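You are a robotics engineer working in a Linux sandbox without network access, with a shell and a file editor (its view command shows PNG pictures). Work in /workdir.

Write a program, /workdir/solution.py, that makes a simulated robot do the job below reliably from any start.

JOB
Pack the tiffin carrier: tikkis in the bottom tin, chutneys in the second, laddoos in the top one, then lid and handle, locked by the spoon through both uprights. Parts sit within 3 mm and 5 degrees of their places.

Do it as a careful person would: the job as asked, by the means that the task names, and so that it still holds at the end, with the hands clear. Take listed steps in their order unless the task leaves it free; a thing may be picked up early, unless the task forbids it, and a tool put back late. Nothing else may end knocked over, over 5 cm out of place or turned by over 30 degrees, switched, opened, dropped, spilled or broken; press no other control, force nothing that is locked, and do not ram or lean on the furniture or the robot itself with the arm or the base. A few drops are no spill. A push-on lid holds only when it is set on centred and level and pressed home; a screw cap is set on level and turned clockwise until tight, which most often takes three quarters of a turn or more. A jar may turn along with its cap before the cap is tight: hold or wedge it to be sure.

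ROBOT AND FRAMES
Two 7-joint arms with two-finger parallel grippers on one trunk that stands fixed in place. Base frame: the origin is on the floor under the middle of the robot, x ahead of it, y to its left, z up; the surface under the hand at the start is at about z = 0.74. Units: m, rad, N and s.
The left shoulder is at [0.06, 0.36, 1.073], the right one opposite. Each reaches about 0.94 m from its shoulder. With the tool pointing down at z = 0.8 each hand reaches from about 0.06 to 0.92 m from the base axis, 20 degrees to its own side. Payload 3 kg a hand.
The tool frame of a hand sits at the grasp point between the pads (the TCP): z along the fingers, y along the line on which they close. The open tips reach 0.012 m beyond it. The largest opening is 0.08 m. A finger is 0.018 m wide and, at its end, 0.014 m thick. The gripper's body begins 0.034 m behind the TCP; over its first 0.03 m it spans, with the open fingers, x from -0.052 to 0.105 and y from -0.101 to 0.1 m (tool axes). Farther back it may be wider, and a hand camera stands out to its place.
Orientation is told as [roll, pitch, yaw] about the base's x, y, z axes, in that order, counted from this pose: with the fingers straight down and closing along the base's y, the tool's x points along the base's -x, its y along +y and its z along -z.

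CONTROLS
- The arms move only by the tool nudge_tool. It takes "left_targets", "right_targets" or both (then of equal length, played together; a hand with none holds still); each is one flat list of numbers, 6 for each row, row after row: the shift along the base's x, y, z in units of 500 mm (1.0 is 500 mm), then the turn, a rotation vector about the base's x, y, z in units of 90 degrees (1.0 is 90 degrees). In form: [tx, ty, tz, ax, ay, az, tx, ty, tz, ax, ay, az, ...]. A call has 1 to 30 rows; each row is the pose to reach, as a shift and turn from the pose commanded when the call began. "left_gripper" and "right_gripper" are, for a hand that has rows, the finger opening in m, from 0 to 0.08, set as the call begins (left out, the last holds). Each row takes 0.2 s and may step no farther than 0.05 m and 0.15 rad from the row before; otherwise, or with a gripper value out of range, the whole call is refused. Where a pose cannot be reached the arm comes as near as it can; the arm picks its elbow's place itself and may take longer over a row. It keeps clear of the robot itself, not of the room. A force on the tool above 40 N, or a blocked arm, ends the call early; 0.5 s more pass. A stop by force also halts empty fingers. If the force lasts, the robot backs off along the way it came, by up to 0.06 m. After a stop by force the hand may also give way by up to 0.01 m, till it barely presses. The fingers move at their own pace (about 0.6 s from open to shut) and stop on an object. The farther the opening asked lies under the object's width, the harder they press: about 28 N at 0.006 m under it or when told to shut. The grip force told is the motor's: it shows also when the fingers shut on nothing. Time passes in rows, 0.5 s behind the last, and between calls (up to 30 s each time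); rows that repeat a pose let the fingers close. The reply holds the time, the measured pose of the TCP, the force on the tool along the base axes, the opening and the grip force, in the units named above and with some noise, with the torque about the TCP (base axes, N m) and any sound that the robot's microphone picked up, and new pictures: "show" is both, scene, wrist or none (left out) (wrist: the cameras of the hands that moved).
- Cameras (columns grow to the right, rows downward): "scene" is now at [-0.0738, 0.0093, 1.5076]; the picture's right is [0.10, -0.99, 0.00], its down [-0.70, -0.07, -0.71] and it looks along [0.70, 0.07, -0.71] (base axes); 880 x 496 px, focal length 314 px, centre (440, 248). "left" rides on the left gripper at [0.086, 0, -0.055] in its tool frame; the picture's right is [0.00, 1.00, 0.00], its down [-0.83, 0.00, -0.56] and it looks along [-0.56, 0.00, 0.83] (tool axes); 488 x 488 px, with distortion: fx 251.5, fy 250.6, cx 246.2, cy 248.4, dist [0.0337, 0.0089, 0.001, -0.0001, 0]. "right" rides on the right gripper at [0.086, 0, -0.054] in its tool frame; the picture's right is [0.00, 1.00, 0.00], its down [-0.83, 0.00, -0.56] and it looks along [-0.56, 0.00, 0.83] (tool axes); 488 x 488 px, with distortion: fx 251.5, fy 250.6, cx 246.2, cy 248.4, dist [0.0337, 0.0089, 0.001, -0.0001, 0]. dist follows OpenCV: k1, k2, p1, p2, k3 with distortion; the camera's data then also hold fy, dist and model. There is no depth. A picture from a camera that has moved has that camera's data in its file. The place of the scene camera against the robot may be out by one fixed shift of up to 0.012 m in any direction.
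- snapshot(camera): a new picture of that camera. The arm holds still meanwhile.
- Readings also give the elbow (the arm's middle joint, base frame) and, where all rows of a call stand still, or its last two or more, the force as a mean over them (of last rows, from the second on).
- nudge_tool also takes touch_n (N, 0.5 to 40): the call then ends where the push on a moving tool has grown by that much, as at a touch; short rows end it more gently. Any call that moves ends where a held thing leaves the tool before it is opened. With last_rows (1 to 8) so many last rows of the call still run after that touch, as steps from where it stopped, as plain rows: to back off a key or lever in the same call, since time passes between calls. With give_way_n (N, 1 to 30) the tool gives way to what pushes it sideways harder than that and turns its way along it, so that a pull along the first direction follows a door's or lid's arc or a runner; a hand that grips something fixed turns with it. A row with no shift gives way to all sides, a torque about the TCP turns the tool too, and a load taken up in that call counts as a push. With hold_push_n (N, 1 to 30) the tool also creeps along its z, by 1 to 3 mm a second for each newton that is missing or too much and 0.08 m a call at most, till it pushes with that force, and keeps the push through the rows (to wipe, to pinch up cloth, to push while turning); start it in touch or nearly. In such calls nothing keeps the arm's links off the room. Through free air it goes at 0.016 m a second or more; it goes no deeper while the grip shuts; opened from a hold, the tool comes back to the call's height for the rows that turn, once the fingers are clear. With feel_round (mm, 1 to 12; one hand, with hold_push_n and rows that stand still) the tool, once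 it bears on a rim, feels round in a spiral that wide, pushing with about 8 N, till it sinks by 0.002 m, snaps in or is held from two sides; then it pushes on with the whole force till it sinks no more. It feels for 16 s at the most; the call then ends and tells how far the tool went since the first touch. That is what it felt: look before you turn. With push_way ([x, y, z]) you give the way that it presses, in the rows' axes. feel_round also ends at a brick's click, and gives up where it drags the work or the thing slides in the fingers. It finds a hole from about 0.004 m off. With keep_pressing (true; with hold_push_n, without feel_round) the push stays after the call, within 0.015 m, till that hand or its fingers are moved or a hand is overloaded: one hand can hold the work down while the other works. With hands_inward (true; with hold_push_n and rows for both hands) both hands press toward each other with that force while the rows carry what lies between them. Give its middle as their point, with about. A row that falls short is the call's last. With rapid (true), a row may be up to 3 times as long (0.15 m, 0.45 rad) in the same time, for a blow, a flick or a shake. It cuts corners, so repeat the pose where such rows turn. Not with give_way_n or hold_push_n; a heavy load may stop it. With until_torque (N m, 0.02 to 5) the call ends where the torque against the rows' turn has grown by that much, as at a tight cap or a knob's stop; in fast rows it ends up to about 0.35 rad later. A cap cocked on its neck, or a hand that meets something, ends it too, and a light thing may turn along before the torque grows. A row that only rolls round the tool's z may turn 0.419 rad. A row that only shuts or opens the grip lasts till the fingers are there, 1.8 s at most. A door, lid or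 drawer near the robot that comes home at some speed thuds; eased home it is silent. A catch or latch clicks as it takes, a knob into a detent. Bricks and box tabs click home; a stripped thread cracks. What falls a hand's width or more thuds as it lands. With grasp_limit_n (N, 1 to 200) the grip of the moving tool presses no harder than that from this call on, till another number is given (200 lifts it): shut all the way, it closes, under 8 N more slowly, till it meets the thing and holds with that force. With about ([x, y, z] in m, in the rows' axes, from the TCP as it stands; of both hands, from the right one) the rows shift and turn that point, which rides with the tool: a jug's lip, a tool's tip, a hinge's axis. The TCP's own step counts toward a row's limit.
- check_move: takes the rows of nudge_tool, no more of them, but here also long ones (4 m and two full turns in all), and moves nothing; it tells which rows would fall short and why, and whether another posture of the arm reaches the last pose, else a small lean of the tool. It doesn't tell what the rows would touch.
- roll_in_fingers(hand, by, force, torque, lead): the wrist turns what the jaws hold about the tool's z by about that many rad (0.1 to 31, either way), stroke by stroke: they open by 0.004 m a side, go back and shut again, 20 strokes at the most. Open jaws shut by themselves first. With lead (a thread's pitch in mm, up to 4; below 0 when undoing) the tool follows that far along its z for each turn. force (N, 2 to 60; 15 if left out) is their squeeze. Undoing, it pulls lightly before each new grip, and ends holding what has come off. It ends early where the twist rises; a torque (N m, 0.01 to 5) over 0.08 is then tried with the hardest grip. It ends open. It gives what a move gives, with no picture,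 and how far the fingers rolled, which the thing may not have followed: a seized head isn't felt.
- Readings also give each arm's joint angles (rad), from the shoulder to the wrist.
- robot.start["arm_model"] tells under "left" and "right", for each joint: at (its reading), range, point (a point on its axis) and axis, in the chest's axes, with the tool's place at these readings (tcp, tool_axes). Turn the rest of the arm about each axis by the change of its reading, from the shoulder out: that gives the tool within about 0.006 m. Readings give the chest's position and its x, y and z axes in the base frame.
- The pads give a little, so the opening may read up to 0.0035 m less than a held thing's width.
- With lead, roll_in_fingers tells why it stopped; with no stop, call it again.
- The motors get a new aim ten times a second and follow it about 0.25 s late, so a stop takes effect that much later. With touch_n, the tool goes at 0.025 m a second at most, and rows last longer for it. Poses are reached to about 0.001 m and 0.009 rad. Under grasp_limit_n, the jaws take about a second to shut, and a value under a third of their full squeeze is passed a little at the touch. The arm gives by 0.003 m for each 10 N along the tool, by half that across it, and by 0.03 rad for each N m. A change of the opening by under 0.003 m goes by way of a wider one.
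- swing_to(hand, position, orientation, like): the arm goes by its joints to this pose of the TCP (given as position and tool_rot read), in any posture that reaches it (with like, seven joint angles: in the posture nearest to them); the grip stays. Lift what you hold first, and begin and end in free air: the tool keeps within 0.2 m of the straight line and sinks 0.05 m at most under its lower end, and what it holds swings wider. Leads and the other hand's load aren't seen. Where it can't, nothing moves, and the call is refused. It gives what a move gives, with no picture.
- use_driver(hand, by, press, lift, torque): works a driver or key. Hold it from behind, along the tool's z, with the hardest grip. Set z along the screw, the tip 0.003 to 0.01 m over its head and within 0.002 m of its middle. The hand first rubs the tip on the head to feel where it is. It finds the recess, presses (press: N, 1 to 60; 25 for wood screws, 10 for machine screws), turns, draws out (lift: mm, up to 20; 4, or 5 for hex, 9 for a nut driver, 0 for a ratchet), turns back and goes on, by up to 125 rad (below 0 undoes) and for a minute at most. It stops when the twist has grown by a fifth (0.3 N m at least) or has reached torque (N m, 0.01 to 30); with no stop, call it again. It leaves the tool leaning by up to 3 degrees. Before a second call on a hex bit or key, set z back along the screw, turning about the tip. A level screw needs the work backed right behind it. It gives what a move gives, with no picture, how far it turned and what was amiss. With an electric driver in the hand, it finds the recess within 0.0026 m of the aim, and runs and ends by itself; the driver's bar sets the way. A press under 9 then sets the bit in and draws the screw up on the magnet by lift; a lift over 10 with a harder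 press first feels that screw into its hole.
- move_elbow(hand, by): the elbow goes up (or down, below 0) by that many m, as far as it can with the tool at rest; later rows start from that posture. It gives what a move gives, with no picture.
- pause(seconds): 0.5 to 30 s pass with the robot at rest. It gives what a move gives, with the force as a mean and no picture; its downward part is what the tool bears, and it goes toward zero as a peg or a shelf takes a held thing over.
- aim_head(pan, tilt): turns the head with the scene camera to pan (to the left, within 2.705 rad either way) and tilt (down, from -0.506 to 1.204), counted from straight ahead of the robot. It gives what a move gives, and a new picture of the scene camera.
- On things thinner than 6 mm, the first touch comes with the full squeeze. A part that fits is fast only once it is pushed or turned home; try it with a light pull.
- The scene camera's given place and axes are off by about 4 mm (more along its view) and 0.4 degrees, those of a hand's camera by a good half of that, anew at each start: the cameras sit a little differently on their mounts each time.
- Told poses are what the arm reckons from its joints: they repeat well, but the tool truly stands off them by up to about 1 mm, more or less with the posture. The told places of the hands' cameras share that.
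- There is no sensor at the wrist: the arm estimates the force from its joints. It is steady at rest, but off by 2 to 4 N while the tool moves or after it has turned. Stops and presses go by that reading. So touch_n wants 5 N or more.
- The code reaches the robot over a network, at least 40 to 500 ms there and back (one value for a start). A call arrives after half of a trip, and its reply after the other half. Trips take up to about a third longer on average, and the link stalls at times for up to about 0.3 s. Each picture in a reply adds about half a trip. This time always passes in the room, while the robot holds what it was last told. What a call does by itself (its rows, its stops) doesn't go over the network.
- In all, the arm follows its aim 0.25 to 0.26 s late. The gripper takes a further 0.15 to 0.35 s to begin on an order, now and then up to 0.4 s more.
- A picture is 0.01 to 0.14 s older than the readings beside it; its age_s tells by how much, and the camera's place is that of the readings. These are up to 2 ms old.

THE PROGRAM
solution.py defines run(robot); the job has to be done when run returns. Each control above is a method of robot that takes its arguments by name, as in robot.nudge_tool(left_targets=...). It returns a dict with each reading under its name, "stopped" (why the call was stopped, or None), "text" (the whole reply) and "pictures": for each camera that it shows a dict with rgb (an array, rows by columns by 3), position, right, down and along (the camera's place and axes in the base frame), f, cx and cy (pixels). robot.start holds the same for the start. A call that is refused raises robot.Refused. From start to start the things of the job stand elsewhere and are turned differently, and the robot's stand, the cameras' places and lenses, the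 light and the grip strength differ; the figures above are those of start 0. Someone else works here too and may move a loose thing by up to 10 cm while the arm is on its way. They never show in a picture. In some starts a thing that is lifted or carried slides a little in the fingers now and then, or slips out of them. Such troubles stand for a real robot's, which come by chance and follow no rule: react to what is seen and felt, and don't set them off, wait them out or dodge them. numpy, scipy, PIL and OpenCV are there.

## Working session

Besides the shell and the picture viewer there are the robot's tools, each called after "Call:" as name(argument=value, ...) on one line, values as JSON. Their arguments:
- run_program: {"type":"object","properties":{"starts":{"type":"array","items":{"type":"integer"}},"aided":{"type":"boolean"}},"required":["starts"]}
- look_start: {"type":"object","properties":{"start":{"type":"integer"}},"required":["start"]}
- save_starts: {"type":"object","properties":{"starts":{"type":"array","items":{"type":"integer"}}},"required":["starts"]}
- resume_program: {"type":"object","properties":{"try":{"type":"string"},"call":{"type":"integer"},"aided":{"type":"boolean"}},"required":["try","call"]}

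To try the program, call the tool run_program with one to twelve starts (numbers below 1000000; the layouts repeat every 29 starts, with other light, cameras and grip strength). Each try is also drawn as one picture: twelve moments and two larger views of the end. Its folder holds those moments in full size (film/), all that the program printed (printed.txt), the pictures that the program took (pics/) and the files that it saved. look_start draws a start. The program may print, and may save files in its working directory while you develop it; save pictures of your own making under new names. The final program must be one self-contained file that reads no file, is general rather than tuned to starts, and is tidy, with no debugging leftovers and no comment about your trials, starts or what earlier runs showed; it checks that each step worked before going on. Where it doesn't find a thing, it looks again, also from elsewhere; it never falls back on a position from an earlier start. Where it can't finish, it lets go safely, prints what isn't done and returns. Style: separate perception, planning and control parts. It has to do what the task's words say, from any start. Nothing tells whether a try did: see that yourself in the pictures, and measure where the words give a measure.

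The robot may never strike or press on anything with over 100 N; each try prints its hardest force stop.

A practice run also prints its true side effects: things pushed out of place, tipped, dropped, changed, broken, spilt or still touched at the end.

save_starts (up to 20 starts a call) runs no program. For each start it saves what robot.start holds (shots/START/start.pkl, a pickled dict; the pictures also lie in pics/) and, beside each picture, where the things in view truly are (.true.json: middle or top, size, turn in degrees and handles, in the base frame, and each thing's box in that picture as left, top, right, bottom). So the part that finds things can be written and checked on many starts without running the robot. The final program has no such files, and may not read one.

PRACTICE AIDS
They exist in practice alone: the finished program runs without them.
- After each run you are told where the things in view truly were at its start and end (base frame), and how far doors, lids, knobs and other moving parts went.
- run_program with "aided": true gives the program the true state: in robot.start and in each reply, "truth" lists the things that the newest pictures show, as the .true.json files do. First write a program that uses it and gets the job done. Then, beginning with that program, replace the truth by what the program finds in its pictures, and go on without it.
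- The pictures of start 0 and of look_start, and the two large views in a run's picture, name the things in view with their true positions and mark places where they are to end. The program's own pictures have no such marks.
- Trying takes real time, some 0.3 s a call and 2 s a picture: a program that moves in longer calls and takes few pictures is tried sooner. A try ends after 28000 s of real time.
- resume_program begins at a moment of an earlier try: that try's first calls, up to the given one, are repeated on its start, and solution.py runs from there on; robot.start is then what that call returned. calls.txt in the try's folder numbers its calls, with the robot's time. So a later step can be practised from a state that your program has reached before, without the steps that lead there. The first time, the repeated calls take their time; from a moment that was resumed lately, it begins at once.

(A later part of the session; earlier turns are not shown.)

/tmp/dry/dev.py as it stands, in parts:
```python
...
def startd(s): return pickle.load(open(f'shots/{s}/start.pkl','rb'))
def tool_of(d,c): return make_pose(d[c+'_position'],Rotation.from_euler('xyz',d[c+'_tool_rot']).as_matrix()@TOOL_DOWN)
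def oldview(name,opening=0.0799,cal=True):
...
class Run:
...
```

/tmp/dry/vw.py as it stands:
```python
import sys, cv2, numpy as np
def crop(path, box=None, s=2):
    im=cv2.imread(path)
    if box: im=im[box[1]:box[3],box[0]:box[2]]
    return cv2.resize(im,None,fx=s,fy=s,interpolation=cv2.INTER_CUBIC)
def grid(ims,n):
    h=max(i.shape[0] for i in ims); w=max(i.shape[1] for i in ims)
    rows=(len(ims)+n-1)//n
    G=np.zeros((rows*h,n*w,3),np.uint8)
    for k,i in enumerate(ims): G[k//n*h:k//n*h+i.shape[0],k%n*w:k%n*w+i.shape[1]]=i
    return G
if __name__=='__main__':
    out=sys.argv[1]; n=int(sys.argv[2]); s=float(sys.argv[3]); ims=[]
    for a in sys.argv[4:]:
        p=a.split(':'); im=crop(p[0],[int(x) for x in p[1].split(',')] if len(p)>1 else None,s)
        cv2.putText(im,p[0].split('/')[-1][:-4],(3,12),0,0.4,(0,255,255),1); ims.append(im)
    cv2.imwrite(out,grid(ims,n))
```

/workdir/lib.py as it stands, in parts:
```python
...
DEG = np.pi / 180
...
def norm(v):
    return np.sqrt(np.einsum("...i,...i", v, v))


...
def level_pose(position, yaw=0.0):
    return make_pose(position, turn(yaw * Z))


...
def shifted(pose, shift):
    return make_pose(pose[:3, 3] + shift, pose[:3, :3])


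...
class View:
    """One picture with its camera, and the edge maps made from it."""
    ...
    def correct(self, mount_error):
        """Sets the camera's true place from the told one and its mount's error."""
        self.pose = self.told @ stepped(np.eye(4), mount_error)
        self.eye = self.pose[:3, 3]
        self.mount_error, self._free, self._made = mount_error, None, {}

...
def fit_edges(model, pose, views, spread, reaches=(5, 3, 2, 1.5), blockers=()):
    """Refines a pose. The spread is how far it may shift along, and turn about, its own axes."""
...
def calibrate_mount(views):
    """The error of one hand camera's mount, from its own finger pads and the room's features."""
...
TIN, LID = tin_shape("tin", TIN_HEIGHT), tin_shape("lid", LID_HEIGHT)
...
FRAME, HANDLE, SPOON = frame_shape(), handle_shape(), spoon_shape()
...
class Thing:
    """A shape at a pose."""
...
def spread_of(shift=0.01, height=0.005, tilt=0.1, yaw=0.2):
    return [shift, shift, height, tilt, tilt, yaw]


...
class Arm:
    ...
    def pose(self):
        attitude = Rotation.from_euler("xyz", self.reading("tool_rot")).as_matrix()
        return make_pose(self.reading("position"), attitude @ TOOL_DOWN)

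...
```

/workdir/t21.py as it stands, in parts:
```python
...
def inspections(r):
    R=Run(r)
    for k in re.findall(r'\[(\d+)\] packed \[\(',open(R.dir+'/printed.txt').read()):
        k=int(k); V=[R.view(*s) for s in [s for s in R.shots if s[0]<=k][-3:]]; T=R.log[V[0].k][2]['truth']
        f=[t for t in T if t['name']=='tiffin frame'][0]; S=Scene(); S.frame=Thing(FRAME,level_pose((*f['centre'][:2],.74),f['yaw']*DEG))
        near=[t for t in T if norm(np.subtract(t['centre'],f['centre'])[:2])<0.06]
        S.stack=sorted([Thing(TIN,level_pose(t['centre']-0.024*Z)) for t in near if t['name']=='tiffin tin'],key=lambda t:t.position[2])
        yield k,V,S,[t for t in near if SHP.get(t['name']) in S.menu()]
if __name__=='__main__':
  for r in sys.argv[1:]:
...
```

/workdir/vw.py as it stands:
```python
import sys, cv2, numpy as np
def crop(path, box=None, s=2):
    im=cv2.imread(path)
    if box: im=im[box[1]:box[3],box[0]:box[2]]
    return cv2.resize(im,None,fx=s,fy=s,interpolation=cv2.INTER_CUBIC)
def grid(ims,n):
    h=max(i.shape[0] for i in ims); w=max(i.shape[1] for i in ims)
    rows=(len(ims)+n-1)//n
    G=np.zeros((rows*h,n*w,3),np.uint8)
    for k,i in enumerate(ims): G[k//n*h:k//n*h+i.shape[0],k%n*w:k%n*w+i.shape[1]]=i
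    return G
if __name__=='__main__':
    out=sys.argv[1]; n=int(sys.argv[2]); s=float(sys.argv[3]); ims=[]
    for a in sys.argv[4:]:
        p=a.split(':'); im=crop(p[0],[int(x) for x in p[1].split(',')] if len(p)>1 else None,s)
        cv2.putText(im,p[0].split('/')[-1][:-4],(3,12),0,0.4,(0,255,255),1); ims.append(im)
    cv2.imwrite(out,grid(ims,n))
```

```bash
cd /workdir && cat > t23.py <<'E'
from dev import *
import sys
def rview(R,k,c):
    f,p,tool,w=R.shots[k,c]; sh=R.readings[k][c+'_position']-tool[:3,3]
    v=View({**p,'position':p['position']+sh,'rgb':cv2.imread(f)[...,::-1]},shifted(tool,sh),w); v.correct(R.err[c]); return v
if __name__=='__main__':
 for r in sys.argv[1:]:
    R=Run(r)
    for side in('left','right'):
        e2=calibrate_mount([rview(R,k,c) for k,c in R.shots if c==side and 0<k<=15])
        rows=[];ys=[]; keys={}
        for k,c in R.shots:
            if c!=side or k<16 or k>400: continue
            T=R.log[k][2]['truth']; f=[t for t in T if t['name']=='tiffin frame']
            if not f: continue
            tins=[t for t in T if t['name']=='tiffin tin' and norm(np.subtract(t['centre'],f[0]['centre'])[:2])<0.004 and min(abs(t['centre'][2]-z) for z in(.767,.809,.851))<0.0006]
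            tool=R.shots[k,c][2]
            if not tins or R.readings[k][c+'_width']<0.02 or any('lid' in t['name'] and t['centre'][2]>0.8 for t in T): continue
            t=max(tins,key=lambda t:t['centre'][2])
            if norm(tool[:3,3]-t['centre'])>0.2: continue
            v=rview(R,k,c); P=level_pose(t['centre']-0.024*Z)
            fit=fit_edges(TIN.edges,P,[v],spread_of(tilt=1e-4),blockers=[Thing(FRAME,level_pose((*f[0]['centre'][:2],.74),f[0]['yaw']*DEG))])
            if fit.support<0.55 or fit.count<200: continue
            rows.append((keys.setdefault(tuple(t['centre'][:2]),len(keys)),tool[:3,:3])); ys.append(fit.pose[:3,3]-P[:3,3])
        if len(rows)<4: continue
        A=np.vstack([np.c_[Rm,np.eye(3),np.kron(np.eye(len(keys))[i],np.eye(3)[:,:2])] for i,Rm in rows]); y=np.concatenate(ys)*1e3
        H=A.T@A+np.diag([.01]*3+[.05,.05,3]+[1]*(2*len(keys))); x=np.linalg.solve(H,A.T@y)
        print(r,side,len(rows),'C',x[:3].round(1),'B',x[3:6].round(1),'sd',(0.3*np.sqrt(np.diag(np.linalg.inv(H)))[:1]).round(2),'rms',(y-A@x).std().round(2),'dcal',((e2-R.err[side])*1e3).round(1),flush=True)
E
python3 t23.py 19/2 19/13 19/10 19/11 > o1.txt & python3 t23.py 14/0 14/3 14/4 14/5 > o2.txt; wait; cat o1.txt o2.txt
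```

```text
19/2 left 18 C [ 0.2 -0.5 -0.7] B [ 0.6 -0.6  0.2] sd [0.11] rms 0.26 dcal [ 0.1 -0.2  0.1 -2.2 -1.2  0.2]
19/2 right 7 C [-0.2 -0.6 -0.2] B [ 0.3 -0.1  0.1] sd [0.15] rms 0.34 dcal [ 0.2  0.1 -0.   1.2 -2.1  0. ]
19/13 left 13 C [ 0.1 -0.4 -0. ] B [-0.1  0.1  0.2] sd [0.11] rms 0.3 dcal [ 0.2 -0.1  0.  -1.4 -1.2  0.6]
19/13 right 32 C [-0.1  0.   0.2] B [-0.1 -0.   0.4] sd [0.07] rms 0.22 dcal [ 0.1  0.1 -0.   1.1 -0.9  0.6]
19/10 left 24 C [-0.1 -0.3 -0.1] B [0.3 0.3 0.2] sd [0.09] rms 0.24 dcal [ 0.1  0.  -0.   0.3 -1.2  0.4]
19/11 left 21 C [-0.  -0.5 -0.1] B [0.7 0.1 0.2] sd [0.09] rms 0.2 dcal [ 0.1  0.2 -0.1  2.1 -0.8  0.5]
19/11 right 15 C [-0.2 -0.2 -0.3] B [ 0.4 -0.1  0.1] sd [0.09] rms 0.2 dcal [ 0.1 -0.2  0.1 -2.6 -0.6 -0.3]
14/0 left 11 C [-0.1 -0.3 -0. ] B [ 0.4 -0.1  0.1] sd [0.12] rms 0.26 dcal [ 0.1 -0.   0.  -0.4 -0.9  0.3]
14/0 right 12 C [-0.3 -0.3 -0.2] B [-0.2 -0.1  0. ] sd [0.09] rms 0.19 dcal [ 0.1  0.  -0.   0.1 -0.7 -0.2]
14/3 left 5 C [ 0.2 -0.7 -0.2] B [0.8 1.2 0. ] sd [0.27] rms 0.22 dcal [-0.1 -0.1  0.  -0.7  0.6  0. ]
14/3 right 11 C [-0.2 -0.2  0.4] B [ 0.1 -0.4  0. ] sd [0.15] rms 0.43 dcal [ 0.   0.1 -0.   0.5 -0.2 -0.2]
14/4 left 9 C [ 0.1 -0.4 -0.4] B [ 0.8 -0.1  0. ] sd [0.16] rms 0.16 dcal [ 0.  -0.  -0.  -0.1 -0.1  0.6]
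14/4 right 18 C [-0.3 -0.3  0.1] B [-0.3  0.2 -0. ] sd [0.11] rms 0.26 dcal [ 0.1 -0.   0.  -0.3 -1.   0.1]
14/5 left 11 C [ 0.3 -0.2  0.1] B [0.5 0.8 0.1] sd [0.14] rms 0.41 dcal [ 0.1 -0.1  0.  -0.6 -1.1  0.4]
14/5 right 15 C [-0.  -0.3 -0.2] B [0.9 0.1 0.1] sd [0.09] rms 0.35 dcal [ 0.   0.1 -0.   1.  -0.1  0.1]
```

```bash
cd /workdir && wc -l src/*.py && cat src/00_head.py src/20_camera.py src/30_shapes.py
```

```text
   108 src/00_head.py
   401 src/20_camera.py
   265 src/30_shapes.py
   427 src/40_find.py
   365 src/50_plan.py
   167 src/60_control.py
   568 src/70_job.py
  2301 total
"""Packs a three-tin tiffin carrier with two arms.

The file has four parts: perception (pictures to poses), planning (poses to
reachable, collision-free hand poses), control (hand poses to robot calls) and
the job itself, which runs the steps in order and checks each of them.
Poses are 4x4 matrices in the base frame; units are m, rad and N.
"""
import itertools
from functools import partial

import cv2
import numpy as np
from scipy import fft, ndimage
from scipy.optimize import least_squares
from scipy.spatial import cKDTree
from scipy.spatial.transform import Rotation

# ============================================================================
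# Geometry
# ============================================================================

X, Y, Z = np.eye(3)
DEG = np.pi / 180
TOOL_DOWN = np.diag([-1.0, 1.0, -1.0])


def norm(v):
    return np.sqrt(np.einsum("...i,...i", v, v))


def unit(v):
    v = np.asarray(v, float)
    return v / np.maximum(norm(v), 1e-12)[..., None]


def turn(vector):
    """Rotation matrix of a rotation vector."""
    return Rotation.from_rotvec(vector).as_matrix()


def turn_vector(matrix):
    return Rotation.from_matrix(matrix).as_rotvec()


def turn_onto(a, b):
    """The smallest rotation that takes direction a to direction b."""
    axis = np.cross(a, b)
    if norm(axis) < 1e-9:
        return np.eye(3) if a @ b > 0 else turn(np.pi * unit(np.cross(a, X + 0.1 * Y)))
    return turn(unit(axis) * np.arctan2(norm(axis), a @ b))


def heading(angle):
    return np.stack([np.cos(angle), np.sin(angle), np.zeros_like(angle)], -1)


def bearing(v):
    return np.arctan2(v[..., 1], v[..., 0])


def wrap(angle, period=2 * np.pi):
    return (angle + period / 2) % period - period / 2


def make_pose(position=(0, 0, 0), rotation=None):
    pose = np.eye(4)
    pose[:3, 3] = position
    if rotation is not None:
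        pose[:3, :3] = rotation
    return pose


def level_pose(position, yaw=0.0):
    return make_pose(position, turn(yaw * Z))


def inverse(pose):
    return make_pose(-pose[:3, :3].T @ pose[:3, 3], pose[:3, :3].T)


def apply(pose, points):
    return np.asarray(points, float) @ pose[:3, :3].T + pose[:3, 3]


def shifted(pose, shift):
    return make_pose(pose[:3, 3] + shift, pose[:3, :3])


def stepped(pose, step):
    """The pose shifted by step[:3] and turned about its own origin by step[3:]."""
    return make_pose(pose[:3, 3] + step[:3], turn(step[3:]) @ pose[:3, :3])


def step_between(a, b):
    return np.r_[b[:3, 3] - a[:3, 3], turn_vector(b[:3, :3] @ a[:3, :3].T)]


def blend(a, b, share):
    return stepped(a, share * step_between(a, b))


def tilt_of(pose):
    return np.arccos(np.clip(pose[2, 2], -1, 1))


def flat_distance(a, b):
    return norm(a[:2, 3] - b[:2, 3])


# ============================================================================
# Perception: cameras
# ============================================================================

HAND_SILHOUETTE = [  # boxes in the tool frame: x, y beyond the finger's face, z
    ((-0.010, 0.010), (-0.001, 0.016), (-0.007, 0.013)),
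    ((-0.011, 0.011), (0.006, 0.023), (-0.020, -0.005)),
    ((-0.012, 0.012), (0.004, 0.028), (-0.036, -0.018)),
]


def colour_mask(rgb, tint):
    """1 where a picture has a food's colour, 0 elsewhere, and a half on the outline between."""
    red, green, blue = np.moveaxis(cv2.GaussianBlur(rgb.astype(np.float32), (0, 0), 0.6), 2, 0)
    if tint == "green":
        excess, core = green - (red + blue) / 2, 0.8 * green > np.maximum(red, blue) + 2
    elif tint == "red":
        excess, core = red - green, (0.6 * red > green + 3) & (green < 0.25 * red + 0.75 * blue)
    else:
        excess, core = red - blue, (0.56 * red > blue + 3) & (green > 0.33 * red + 0.67 * blue)
    disc = cv2.getStructuringElement(cv2.MORPH_ELLIPSE, (7, 7))
    high = cv2.blur(cv2.dilate(excess * core, disc), (3, 3)) + 4
    low = cv2.blur(np.minimum(cv2.erode(excess, disc), 0.25 * high), (3, 3))
    mask = np.clip(((excess - low) / np.maximum(high - low, 4) - 0.2) / 0.55, 0, 1)
    core = core.astype(np.uint8)
    return np.maximum(mask * cv2.dilate(core, np.ones((5, 5))), cv2.erode(core, disc))


def camera_pose(picture):
    axes = np.array([picture["right"], picture["down"], picture["along"]], float).T
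    return make_pose(picture["position"], Rotation.from_matrix(axes).as_matrix())


class View:
    """One picture with its camera, and the edge maps made from it."""

    def __init__(self, picture, tool=None, opening=0.08):
        self.rgb = np.ascontiguousarray(picture["rgb"], dtype=np.uint8)
        self.size = np.array(self.rgb.shape[1::-1])
        self.told = camera_pose(picture)
        self.focal = np.array([picture["f"], picture.get("fy", picture["f"])], float)
        self.centre = np.array([picture["cx"], picture["cy"]], float)
        self.dist = np.array(picture.get("dist", np.zeros(5)), float)
        self.picture, self.tool, self.opening = picture, tool, opening
        self.blockers = []
        red, green, blue = np.moveaxis(self.rgb.astype(np.float32), 2, 0)
        opponent = np.dstack([(red + green + blue) / 3, 0.6 * (red - blue),
                              0.7 * (green - (red + blue) / 2)])
        smooth = cv2.GaussianBlur(opponent, (0, 0), 0.6)
        self.gx = cv2.Scharr(smooth, cv2.CV_32F, 1, 0) / 32
        self.gy = cv2.Scharr(smooth, cv2.CV_32F, 0, 1) / 32
        self.noise = max(0.5, float(np.percentile(norm(self.gx), 40)))
        self.correct(np.zeros(6))

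    def correct(self, mount_error):
        """Sets the camera's true place from the told one and its mount's error."""
        self.pose = self.told @ stepped(np.eye(4), mount_error)
        self.eye = self.pose[:3, 3]
        self.mount_error, self._free, self._made = mount_error, None, {}

    def tinted(self, tint):
        """The same view, bright where the picture has a food's colour and black elsewhere."""
        if tint is None:
            return self
        if tint not in self._made:
            mask = np.dstack([255 * colour_mask(self.rgb, tint)] * 3)
            view = View({**self.picture, "rgb": mask}, self.tool, self.opening)
            view.correct(self.mount_error)
            view.blockers = self.blockers
            self._made[tint] = view
        return self._made[tint]

    def project(self, points):
        """Pixels of base-frame points; those behind the camera fall outside the picture."""
        local = (points - self.eye) @ self.pose[:3, :3]
        depth = np.maximum(local[..., 2], 1e-4)
        x, y = np.clip(local[..., 0] / depth, -4, 4), np.clip(local[..., 1] / depth, -4, 4)
        k1, k2, p1, p2, k3 = self.dist
        r2 = x * x + y * y
        gain = 1 + r2 * (k1 + r2 * (k2 + r2 * k3))
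        bent = np.stack([x * gain + 2 * p1 * x * y + p2 * (r2 + 2 * x * x),
                         y * gain + p1 * (r2 + 2 * y * y) + 2 * p2 * x * y], -1)
        return bent * self.focal + self.centre

    def camera_rays(self, pixels):
        bent = (np.asarray(pixels, float).reshape(-1, 1, 2) - self.centre) / self.focal
        flat = cv2.undistortPoints(bent, np.eye(3), self.dist).reshape(-1, 2)
        return unit(np.c_[flat, np.ones(len(flat))])

    def rays(self, pixels):
        return self.camera_rays(pixels) @ self.pose[:3, :3].T

    def on_level(self, pixels, z):
        """Where the pixels' rays meet the level plane at height z."""
        rays = self.rays(pixels)
        return self.eye + rays * ((z - self.eye[2]) / np.minimum(rays[:, 2], -1e-3))[:, None]

    def sample(self, image, pixels):
        pixels = np.asarray(pixels, np.float32)
        flat = pixels.reshape(-1, 2)
        rows = np.zeros((len(flat) // 512 + 1, 512, 2), np.float32)
        rows.reshape(-1, 2)[:len(flat)] = flat
        values = cv2.remap(image, rows, None, cv2.INTER_LINEAR)
        values = values.reshape((-1,) + image.shape[2:])[:len(flat)]
        return values.reshape(pixels.shape[:-1] + image.shape[2:])

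    @property
    def free(self):
        """Mask of the pixels that the camera's own hand does not cover."""
        if self._free is None:
            self._free = np.zeros(self.rgb.shape[:2], np.uint8)
            self._free[3:-3, 3:-3] = 255
            if self.tool is not None:
                boxes = [(xs, side * (np.array(ys) + self.opening / 2), zs)
                         for xs, ys, zs in HAND_SILHOUETTE for side in (-1, 1)]
                boxes.append(((-0.02, 0.023), (-0.06, 0.06), (-0.05, -0.0325)))
                for box in boxes:
                    corners = self.project(apply(self.tool, list(itertools.product(*box))))
                    cv2.fillConvexPoly(self._free, cv2.convexHull(corners.astype(np.int32)), 0)
        return self._free

    def shows(self, points, blockers=()):
        """Which points lie in the picture, hidden by neither a hand nor a blocker."""
        seen = self.sample(self.free, self.project(points)) > 250
        for blocker in [*self.blockers, *blockers]:
            seen &= ~blocker.hides(self.eye, points)
        return seen

    def thin_edges(self):
        """Per pixel: the strength (0 to 1) of an edge through it, and its normal's angle."""
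        if "thin" not in self._made:
            xx, yy, xy = (cv2.GaussianBlur((a * b).sum(2), (0, 0), 0.5) for a, b in
                          ((self.gx, self.gx), (self.gy, self.gy), (self.gx, self.gy)))
            angle = 0.5 * np.arctan2(2 * xy, xx - yy)
            size = np.sqrt((self.gx ** 2 + self.gy ** 2).sum(2))
            pixels = np.dstack(np.meshgrid(*map(np.arange, self.size)))
            across = np.dstack([np.cos(angle), np.sin(angle)])
            crest = ((size >= self.sample(size, pixels + across))
                     & (size >= self.sample(size, pixels - across)) & (self.free > 0))
            strength = np.clip((size - 2.5 * self.noise) / 5.0, 0, 1) * crest
            self._made["thin"] = strength.astype(np.float32), angle
        return self._made["thin"]

    def edge_rays(self, left_out=()):
        """The strength of each edge pixel below the horizon, and the rays of its two ends."""
        strength, angle = self.thin_edges()
        known = np.zeros(strength.shape, np.uint8)
        for edges in left_out:
            known[tuple(np.rint(self.project(edges[:, :3])).astype(int).T[::-1])] = 1
        marked = (strength > 0) & (cv2.dilate(known, np.ones((5, 5))) == 0)
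        pixels = np.argwhere(marked)[:, ::-1]
        along = 0.5 * heading(angle[marked] + np.pi / 2)[:, :2]
        rays = np.array([self.rays(pixels - along), self.rays(pixels + along)])
        below = rays[0, :, 2] < -0.2
        return strength[marked][below], rays[:, below]

    def edge_field(self, blur):
        """Edge directions as doubled-angle vectors, spread by blur pixels."""
        if blur not in self._made:
            strength, angle = self.thin_edges()
            field = np.dstack([strength * np.cos(2 * angle), strength * np.sin(2 * angle)])
            field = cv2.GaussianBlur(field, (0, 0), blur) * (2.5 * blur)
            self._made[blur] = field / np.maximum(1, norm(field) ** 0.5)[..., None]
        return self._made[blur]

    def normals(self, points, tangents):
        """Pixels of edge points, and the edge's normals in the picture."""
        pixels = self.project(points)
        along = unit(self.project(points + 1e-4 * tangents) - pixels)
        return pixels, np.stack([along[..., 1], -along[..., 0]], -1)

    def find_edges(self, pixels, normals, signs, reach):
        """Searches along the normals. Gives each edge's offset and a weight, 0 if none."""
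        offsets = np.arange(-reach - 0.5, reach + 0.51, 0.5)
        spots = pixels[:, None] + offsets[:, None] * normals[:, None]
        along = np.stack([-normals[:, 1], normals[:, 0]], -1)[:, None]
        gx, gy = ((self.sample(g, spots + along) + self.sample(g, spots - along)) / 2
                  for g in (self.gx, self.gy))
        nx, ny = normals.T[:, :, None, None]
        across = gx * nx + gy * ny
        size = norm(across)
        before, here, after = size[:, :-2], size[:, 1:-1], size[:, 2:]
        fits = (size > 1.8 * norm(gy * nx - gx * ny)) & (across[..., 0] * signs[:, None] >= 0)
        crest = (here >= before) & (here > after) & fits[:, 1:-1]
        merit = np.sqrt(np.clip(here - 2 * self.noise, 0, 25)) * crest
        best = np.argmax(merit * np.exp(-0.7 * (offsets[1:-1] / reach) ** 2), 1)
        before, here, after, crest = (a[np.arange(len(best)), best]
                                      for a in (before, here, after, crest))
        fine = 0.25 * (before - after) / np.minimum(before - 2 * here + after, -1e-6)
        weight = np.clip((here - 2 * self.noise) / 3.0, 0, 1) * crest
        return offsets[1:-1][best] + np.clip(fine, -0.5, 0.5), weight


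# ============================================================================
# Perception: fitting edge models
# ============================================================================
# A set of edges is an array with a row per point: position, tangent and sign.
# With sign 1 the picture is brighter to the left of the tangent, with -1 to
# its right; 0 leaves it open.

def line_edges(a, b, spacing=0.002, sign=0):
    a, b = np.array(a, float), np.array(b, float)
    count = max(1, round(norm(b - a) / spacing))
    points = a + np.outer((np.arange(count) + 0.5) / count, b - a)
    return np.c_[points, np.tile(unit(b - a), (count, 1)), np.full(count, sign)]


def chain_edges(corners, spacing=0.002, sign=0):
    return np.vstack([line_edges(a, b, spacing, sign) for a, b in zip(corners, corners[1:])])


def ring_edges(radius, z, count=120, sign=0):
    angles = np.arange(count) * 2 * np.pi / count
    return np.c_[radius * heading(angles) + z * Z, heading(angles + np.pi / 2),
                 np.full(count, sign)]


def moved_edges(pose, edges):
    return np.c_[apply(pose, edges[:, :3]), edges[:, 3:6] @ pose[:3, :3].T, edges[:, 6]]


def visible_edges(model, pose, view, blockers=()):
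    """The model's edges that the view can show, in the base frame."""
    edges = moved_edges(pose, model(apply(inverse(pose), view.eye)))
    return edges[view.shows(edges[:, :3], blockers)]


def match_edges(view, edges, origin, reach):
    """Each edge point's offset in pixels, its weight, and its change per step of pose."""
    points = edges[:, :3]
    pixels, normals = view.normals(points, edges[:, 3:6])
    offsets, weights = view.find_edges(pixels, normals, edges[:, 6], reach)
    moved = view.project(points + 1e-5 * np.eye(3)[:, None]) - pixels
    slopes = (moved * normals).sum(-1).T / 1e-5
    return offsets, weights, np.c_[slopes, np.cross(points - origin, slopes)]


def robust_step(offsets, weights, slopes, scale, away, stiffness):
    """The step that best explains the offsets, held back by a prior; also its information."""
< truncated lines 358-468 >
...sets, weights, slopes[:, :3], reach,
                                    np.zeros(3), np.eye(3))[0]
    return points[weights > 0.5], pixels[weights > 0.5], normals[weights > 0.5]


def epipolar_errors(a, b, rays_a, rays_b):
    """How far, in pixels, matched rays of two views are from meeting."""
    rays_a, rays_b = rays_a @ a.pose[:3, :3].T, rays_b @ b.pose[:3, :3].T
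    plane_a, plane_b = np.cross(rays_a, b.eye - a.eye), np.cross(rays_b, b.eye - a.eye)
    return a.focal[0] * (plane_a * rays_b).sum(1) / np.hypot(norm(plane_a), norm(plane_b))


def match_features(views):
    """Pairs of views with the camera rays of the spots that both show."""
    sift = cv2.SIFT_create(nfeatures=900, contrastThreshold=0.015)
    described = []
    for view in views:
        spots, codes = sift.detectAndCompute(cv2.cvtColor(view.rgb, cv2.COLOR_RGB2GRAY),
                                             cv2.erode(view.free, np.ones((13, 13))))
        if len(spots) > 10:
            described.append((view, view.camera_rays([s.pt for s in spots] - np.array(0.25)), codes))
    pairs = []
    for (a, rays_a, codes_a), (b, rays_b, codes_b) in itertools.combinations(described, 2):
        matches = [(m.queryIdx, m.trainIdx) for m, n in
                   cv2.BFMatcher().knnMatch(codes_a, codes_b, k=2) if m.distance < 0.75 * n.distance]
        if len(matches) >= 8 and norm(a.eye - b.eye) > 0.03:
            first, second = np.array(matches).T
            good = np.abs(epipolar_errors(a, b, rays_a[first], rays_b[second])) < 3
            pairs.append((a, b, rays_a[first[good]], rays_b[second[good]]))
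    return pairs


def calibrate_mount(views):
    """The error of one hand camera's mount, from its own finger pads and the room's features."""
    pads = [(view, *find_pads(view)) for view in views[:4]]
    pairs = match_features(views)

    def errors(mount_error):
        for view in views:
            view.correct(mount_error)
        return np.concatenate(
            [((view.project(points) - pixels) * normals).sum(1) * 0.5
             for view, points, pixels, normals in pads]
            + [epipolar_errors(*pair) for pair in pairs]
            + [np.repeat(mount_error / MOUNT_SPREAD, 25) * 0.1])

    mount_error = least_squares(errors, np.zeros(6), loss="soft_l1", x_scale=1e-3).x
    mount_error = least_squares(errors, mount_error, loss="cauchy", f_scale=0.35, x_scale=1e-3).x
    errors(mount_error)
    return mount_error


# ============================================================================
# Perception: the shapes of the things
# ============================================================================
# Food has its origin in its middle, everything else in the middle of its
# underside. The uprights, the handle and the spoon lie along their x.

TABLE_Z, MAT_Z, REST_Z = 0.740, 0.752, 0.764
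TIN_RADIUS, TIN_WALL, TIN_HEIGHT, LID_HEIGHT = 0.066, 0.0025, 0.048, 0.018
TIN_FLOOR, TIN_PITCH, FRAME_FLOOR = 0.003, 0.042, 0.003
FRAME_RADIUS, UPRIGHT_X, UPRIGHT_TOP, HOLE_Z = 0.072, 0.070, 0.168, 0.153
GRIP_Z, GRIP_RADIUS = 0.0385, 0.008
STEM_HALF, STEM_WIDTH, STEM_HEIGHT = 0.0905, 0.008, 0.003
BOWL_LENGTH, BOWL_DEPTH = 0.046, 0.0055
CARD_SLOPE = np.array([np.sin(30 * DEG), 0, np.cos(30 * DEG)])
CLOCKWISE = np.array([(1, 1), (1, -1), (-1, -1), (-1, 1), (1, 1)])


def ticks(low, high, spacing):
    return np.linspace(low, high, int(np.ceil((high - low) / spacing)) + 1)


class Box:
    """A solid block between two corners."""

    def __init__(self, a, b):
        self.low, self.high = np.minimum(a, b), np.maximum(a, b)

    def hides(self, eye, points):
        sight = eye - points + 1e-12
        a, b = (self.low + 2e-4 - points) / sight, (self.high - 2e-4 - points) / sight
        return np.minimum(a, b).max(-1).clip(0) < np.maximum(a, b).min(-1).clip(None, 1)

    def skin(self, spacing=0.0015):
        axes = [ticks(low, high, spacing) for low, high in zip(self.low, self.high)]
        faces = [np.meshgrid(*[a[[0, -1]] if k == flat else a for k, a in enumerate(axes)])
                 for flat in range(3)]
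        return np.vstack([np.reshape(face, (3, -1)).T for face in faces])


class Cup:
    """An upright round wall, closed by a floor at some height."""

    def __init__(self, radius, low, high, floor, wall=0.0):
        self.radius, self.low, self.high, self.floor, self.wall = radius, low, high, floor, wall

    def hides(self, eye, points):
        sight = eye - points + 1e-12
        start, way = points[..., :2], sight[..., :2]
        a, b = (way ** 2).sum(-1), (start * way).sum(-1)
        square = b * b - a * ((start ** 2).sum(-1) - self.radius ** 2)
        share = (self.floor - points[..., 2]) / sight[..., 2]
        hidden = (share > 0) & (share < 1) & (norm(start + share[..., None] * way) < self.radius)
        for side in (-1, 1):
            share = (-b + side * np.sqrt(square.clip(0))) / a
            z = points[..., 2] + share * sight[..., 2]
            hidden |= (square > 0) & (share > 0) & (share < 1) & (z > self.low) & (z < self.high)
        return hidden

    def skin(self, spacing=0.0015):
        rings = [(r, self.floor) for r in ticks(0, self.radius, spacing)]
        rings += itertools.product({self.radius - self.wall / 2, self.radius + self.wall / 2},
                                   ticks(self.low, self.high, max(spacing, 0.005)))
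        return revolved(rings, spacing)


def revolved(rings, spacing=0.003):
    """Points on rings given as (radius, height)."""
    return np.vstack([ring_edges(r, z, int(2 * np.pi * r / spacing) + 1)[:, :3] for r, z in rings])


def outline_edges(points, eye, spacing=0.002, sign=0):
    """The outline of a convex body, given by points on it. Sign 1: it is the brighter side."""
    local = (points - eye) @ turn_onto(Z, unit(eye - points.mean(0)))
    flat = (local[:, :2] / -local[:, 2:]).astype(np.float32)
    hull = cv2.convexHull(1000 * flat, returnPoints=False).ravel()
    corners = points[np.r_[hull, hull[0]]]
    lengths = np.r_[0, np.cumsum(norm(np.diff(flat[np.r_[hull, hull[0]]], axis=0)))]
    marks = ticks(0, lengths[-1], spacing / -local[:, 2].mean())
    ends = np.stack([np.interp(marks, lengths, column) for column in corners.T], -1)
    return np.c_[(ends[1:] + ends[:-1]) / 2, unit(np.diff(ends, axis=0)),
                 np.full(len(ends) - 1, sign)]


def plate_model(chains, thickness, spacing=0.002, sign=0):
    """A plate's silhouette as a function of the eye; the plate lies to the chains' left."""
    middle = np.vstack([chain_edges(np.array(chain, float), spacing, sign) for chain in chains])
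    outward = np.cross(middle[:, 3:6], thickness)

    def silhouette(eye):
        sight, edges = eye - middle[:, :3], middle.copy()
        facing = np.sign(sight @ thickness)
        edges[:, :3] -= np.outer(facing * np.sign((outward * sight).sum(1)), thickness / 2)
        edges[:, 6] *= facing
        return edges

    return silhouette


class Shape:
    """What a kind of thing looks like and the room that it takes."""

    def __init__(self, name, solids, all_edges, tint=None):
        self.name, self.solids, self.all_edges, self.tint = name, solids, all_edges, tint
        self.skin = np.vstack([solid.skin() for solid in solids]).astype(np.float32)

    def hides(self, eye, points):
        return np.any([solid.hides(eye, points) for solid in self.solids], 0)

    def edges(self, eye):
        edges = self.all_edges(eye)
        return edges[~self.hides(eye, edges[:, :3])]


def tin_shape(name, height):
    rim = height - 0.0008
    rings = np.vstack([ring_edges(0.0659, rim, sign=1), ring_edges(0.0637, rim, sign=-1),
                       ring_edges(TIN_RADIUS, 0.006, 60), ring_edges(0.0596, TIN_FLOOR, 60, sign=1)])

    def all_edges(eye):
        half = np.arccos(min(1, TIN_RADIUS / max(norm(eye[:2]), 1e-6)))
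        sides = TIN_RADIUS * heading(bearing(eye) + np.array([-half, half] if half > 0.4 else []))
        return np.vstack([rings, *(line_edges(side + 0.008 * Z, side + height * Z, 0.004)
                                   for side in sides)])

    return Shape(name, [Cup(TIN_RADIUS - TIN_WALL / 2, 0.0, rim - 2e-4, 0.002, TIN_WALL)], all_edges)


def uprights_model(low):
    """The uprights from some height up, with their holes."""
    def model(chains, spacing):
        return plate_model([[(side * UPRIGHT_X, y, z) for y, z in chain]
                            for chain in chains for side in (-1, 1)], 0.0025 * X, spacing)

    half = 0.00915
    sides = model([[(half, low), (half, 0.145)], [(-half, 0.145), (-half, low)]], 0.004)
    tip = [(half, 0.145), (half, 0.161), (0.00375, UPRIGHT_TOP)]
    tips = model([tip + [(-y, z) for y, z in tip[::-1]], CLOCKWISE * (0.0056, 0.003) + (0, HOLE_Z)],
                 0.0015)
    return lambda eye: np.vstack([sides(eye), tips(eye)])


def frame_shape():
    rings = np.vstack([ring_edges(0.0693, 0.0055, 90), ring_edges(0.066, 0.0055, 90),
                       ring_edges(0.0633, FRAME_FLOOR, 90)])
    posts = [Box((side * 0.06875, -half, low), (side * 0.07125, half, high)) for side in (-1, 1)
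             for half, low, high in [(0.009, 0, 0.150), (0.009, 0.156, 0.161),
                                     (0.0037, 0.160, UPRIGHT_TOP)]]
    return Shape("frame", [Cup(0.068, 0, 0.005, 0.002), *posts],
                 lambda eye: np.vstack([rings, UPRIGHTS(eye)]))


def handle_shape():
    quarter = np.array([(0.080, 0.011), (0.0788, 0.0138), (0.076, 0.015)])
    outline = np.vstack([quarter, quarter[::-1] * (-1, 1), -quarter, quarter[::-1] * (1, -1),
                         quarter[:1]])
    slots = [CLOCKWISE * (0.0024, 0.0104) + (side * UPRIGHT_X, 0) for side in (-1, 1)]
    plate = plate_model([[(x, y, 0.00125) for x, y in chain] for chain in (outline, *slots)],
                        0.0025 * Z)
    grip = revolved([(GRIP_RADIUS, -0.045), (GRIP_RADIUS, 0.045)], 0.002)[:, ::-1] + GRIP_Z * Z
    solids = [Box((-0.067, -0.015, 0), (0.067, 0.015, 0.0025)),
              Box((-0.045, -0.0056, GRIP_Z - 0.0056), (0.045, 0.0056, GRIP_Z + 0.0056)),
              *(Box((side * 0.073, -0.012, 0), (side * 0.079, 0.012, 0.0025)) for side in (-1, 1))]
    return Shape("handle", solids, lambda eye: np.vstack([plate(eye), outline_edges(grip, eye)]))


def spoon_shape():
    """The spoon; its origin is under the middle of the stem, and x points to the tip."""
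    side = np.array([(0.002 - STEM_HALF, -STEM_WIDTH / 2), (STEM_HALF - 0.008, -STEM_WIDTH / 2),
                     (STEM_HALF, -0.0015)])
    stem = plate_model([[(x, y, STEM_HEIGHT / 2) for x, y in [*side, *side[::-1] * (1, -1)]]],
                       STEM_HEIGHT * Z, 0.003)
    bowl = revolved([(0.023, STEM_HEIGHT), (0.0225, 0.001), (0.016, -0.0025), (0.003, -0.005)])
    bowl = bowl * (1, 0.71, 1) - (STEM_HALF + 0.023) * X

    def all_edges(eye):
        outline = outline_edges(bowl, eye, 0.001)
        return np.vstack([stem(eye), outline[outline[:, 0] < -STEM_HALF - 0.002]])

    return Shape("spoon", [Box((-STEM_HALF, -0.004, 0), (STEM_HALF - 0.008, 0.004, STEM_HEIGHT)),
                           Box((-0.129, -0.011, 0.0005), (-0.098, 0.011, 0.0025))], all_edges)


def card_shape():
    """The standing instruction card; x points from the middle of its foot to its back."""
    rows = [line_edges(up * CARD_SLOPE - half * Y, up * CARD_SLOPE + half * Y, 0.008)
            for up, half in [(0.004, 0.21), (0.012, 0.2), (0.0995, 0.2), (0.187, 0.2)]]
    columns = [line_edges(y * Y + 0.012 * CARD_SLOPE, y * Y + 0.27 * CARD_SLOPE, 0.008)
               for y in (-0.21, -0.201, -0.1005, 0, 0.1005, 0.201, 0.21)]
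    layers = [Box((z * np.tan(30 * DEG) + 0.002, -0.209, z - 0.02), (0.16, 0.209, z))
              for z in ticks(0.02, 0.26, 0.02)]
    return Shape("card", layers, lambda eye: np.vstack(rows + columns))


def mat_shape(width, rests=()):
    """A mat, with the wooden rests that are fixed on it."""
    outline = [(0.155 * x, width / 2 * y, 0.006) for x, y in CLOCKWISE[::-1]]
    solids = [Box((x - 0.018, y - 0.004, 0), (x + 0.018, y + 0.004, REST_Z - TABLE_Z))
              for x, y in rests]
    solids.append(Box((-0.155, -width / 2, 0), (0.155, width / 2, MAT_Z - TABLE_Z)))
    return Shape("mat", solids, plate_model([outline], 0.012 * Z, 0.006, sign=-1))


class FoodShape(Shape):
    """A round piece of food, known by the outline of its coloured part."""

    def __init__(self, name, tint, height, profile, coloured_from):
        """The profile lists (radius, height) from the foot to the top."""
        self.radius, self.height = max(r for r, _ in profile), height
        super().__init__(name, [Cup(self.radius, -height / 2, height / 2, height / 2)], None, tint)
        rings = chain_edges([(r, z, 0) for r, z in [*profile, (0, height / 2)]], 0.001)[:, :2]
        self.skin = revolved(rings, 0.0015)
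        self.coloured = revolved([(r, z) for r, z in profile if z >= coloured_from])

    def edges(self, eye):
        return outline_edges(self.coloured, eye, 0.003, sign=1)

    def far_edges(self, eye):
        """The outline without the near side, which may be lost in shadow."""
        edges = self.edges(eye)
        facing = (unit(edges[:, :3] * (1, 1, 0)) * unit(eye - edges[:, :3])).sum(1)
        return edges[facing < 0.15]


TIN, LID = tin_shape("tin", TIN_HEIGHT), tin_shape("lid", LID_HEIGHT)
UPRIGHTS = uprights_model(0.012)
FRAME, HANDLE, SPOON = frame_shape(), handle_shape(), spoon_shape()
FRAME_TOP = Shape("frame", FRAME.solids, uprights_model(0.12))
CARD = card_shape()
SPOON_RESTS, HANDLE_RESTS = [(0.113, -0.094), (0.113, 0.030)], [(0.038, -0.099), (0.038, 0.010)]
MATS = [mat_shape(0.33, SPOON_RESTS + HANDLE_RESTS), mat_shape(0.31)]
TIKKI = FoodShape("tikki", "orange", 0.017, [
    (0.018, -0.0085), (0.0203, -0.0065), (0.0213, -0.0025), (0.0213, 0.0025), (0.0203, 0.0065),
    (0.018, 0.0085)], -1)
LADDOO = FoodShape("laddoo", "orange", 0.033, [
    (0.013, -0.0163), (0.0178, -0.003), *(0.0167 * heading(np.arange(0, 90, 12) * DEG)[:, :2])], 0)
MINT, TAMARIND = (FoodShape(name, tint, 0.032, [
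    (0.020, -0.016), (0.0243, 0.0055), (0.025, 0.008), (0.0245, 0.0145), (0.0232, 0.016)], 0.005)
    for name, tint in [("mint chutney", "green"), ("tamarind chutney", "red")])

STACK = [TIN, TIN, TIN, LID, HANDLE, SPOON]
SEAT_HEIGHTS = [0.003, 0.045, 0.087, 0.129, 0.147, 0.150]
SQUARE = CLOCKWISE[:4]
MENU = [{TIKKI: 0.024 * SQUARE},  # per tin: its food, and the food's places as the card shows them
        {MINT: [(0.029, 0.0)], TAMARIND: [(-0.029, 0.0)]},
        {LADDOO: 0.0235 * SQUARE}]


class Thing:
    """A shape at a pose."""

    def __init__(self, shape, pose):
        self.shape, self.pose = shape, pose

    @property
    def position(self):
        return self.pose[:3, 3]

    def hides(self, eye, points):
        back = inverse(self.pose)
        return self.shape.hides(apply(back, eye), apply(back, points))

    def skin(self):
        return apply(self.pose, self.shape.skin)
```

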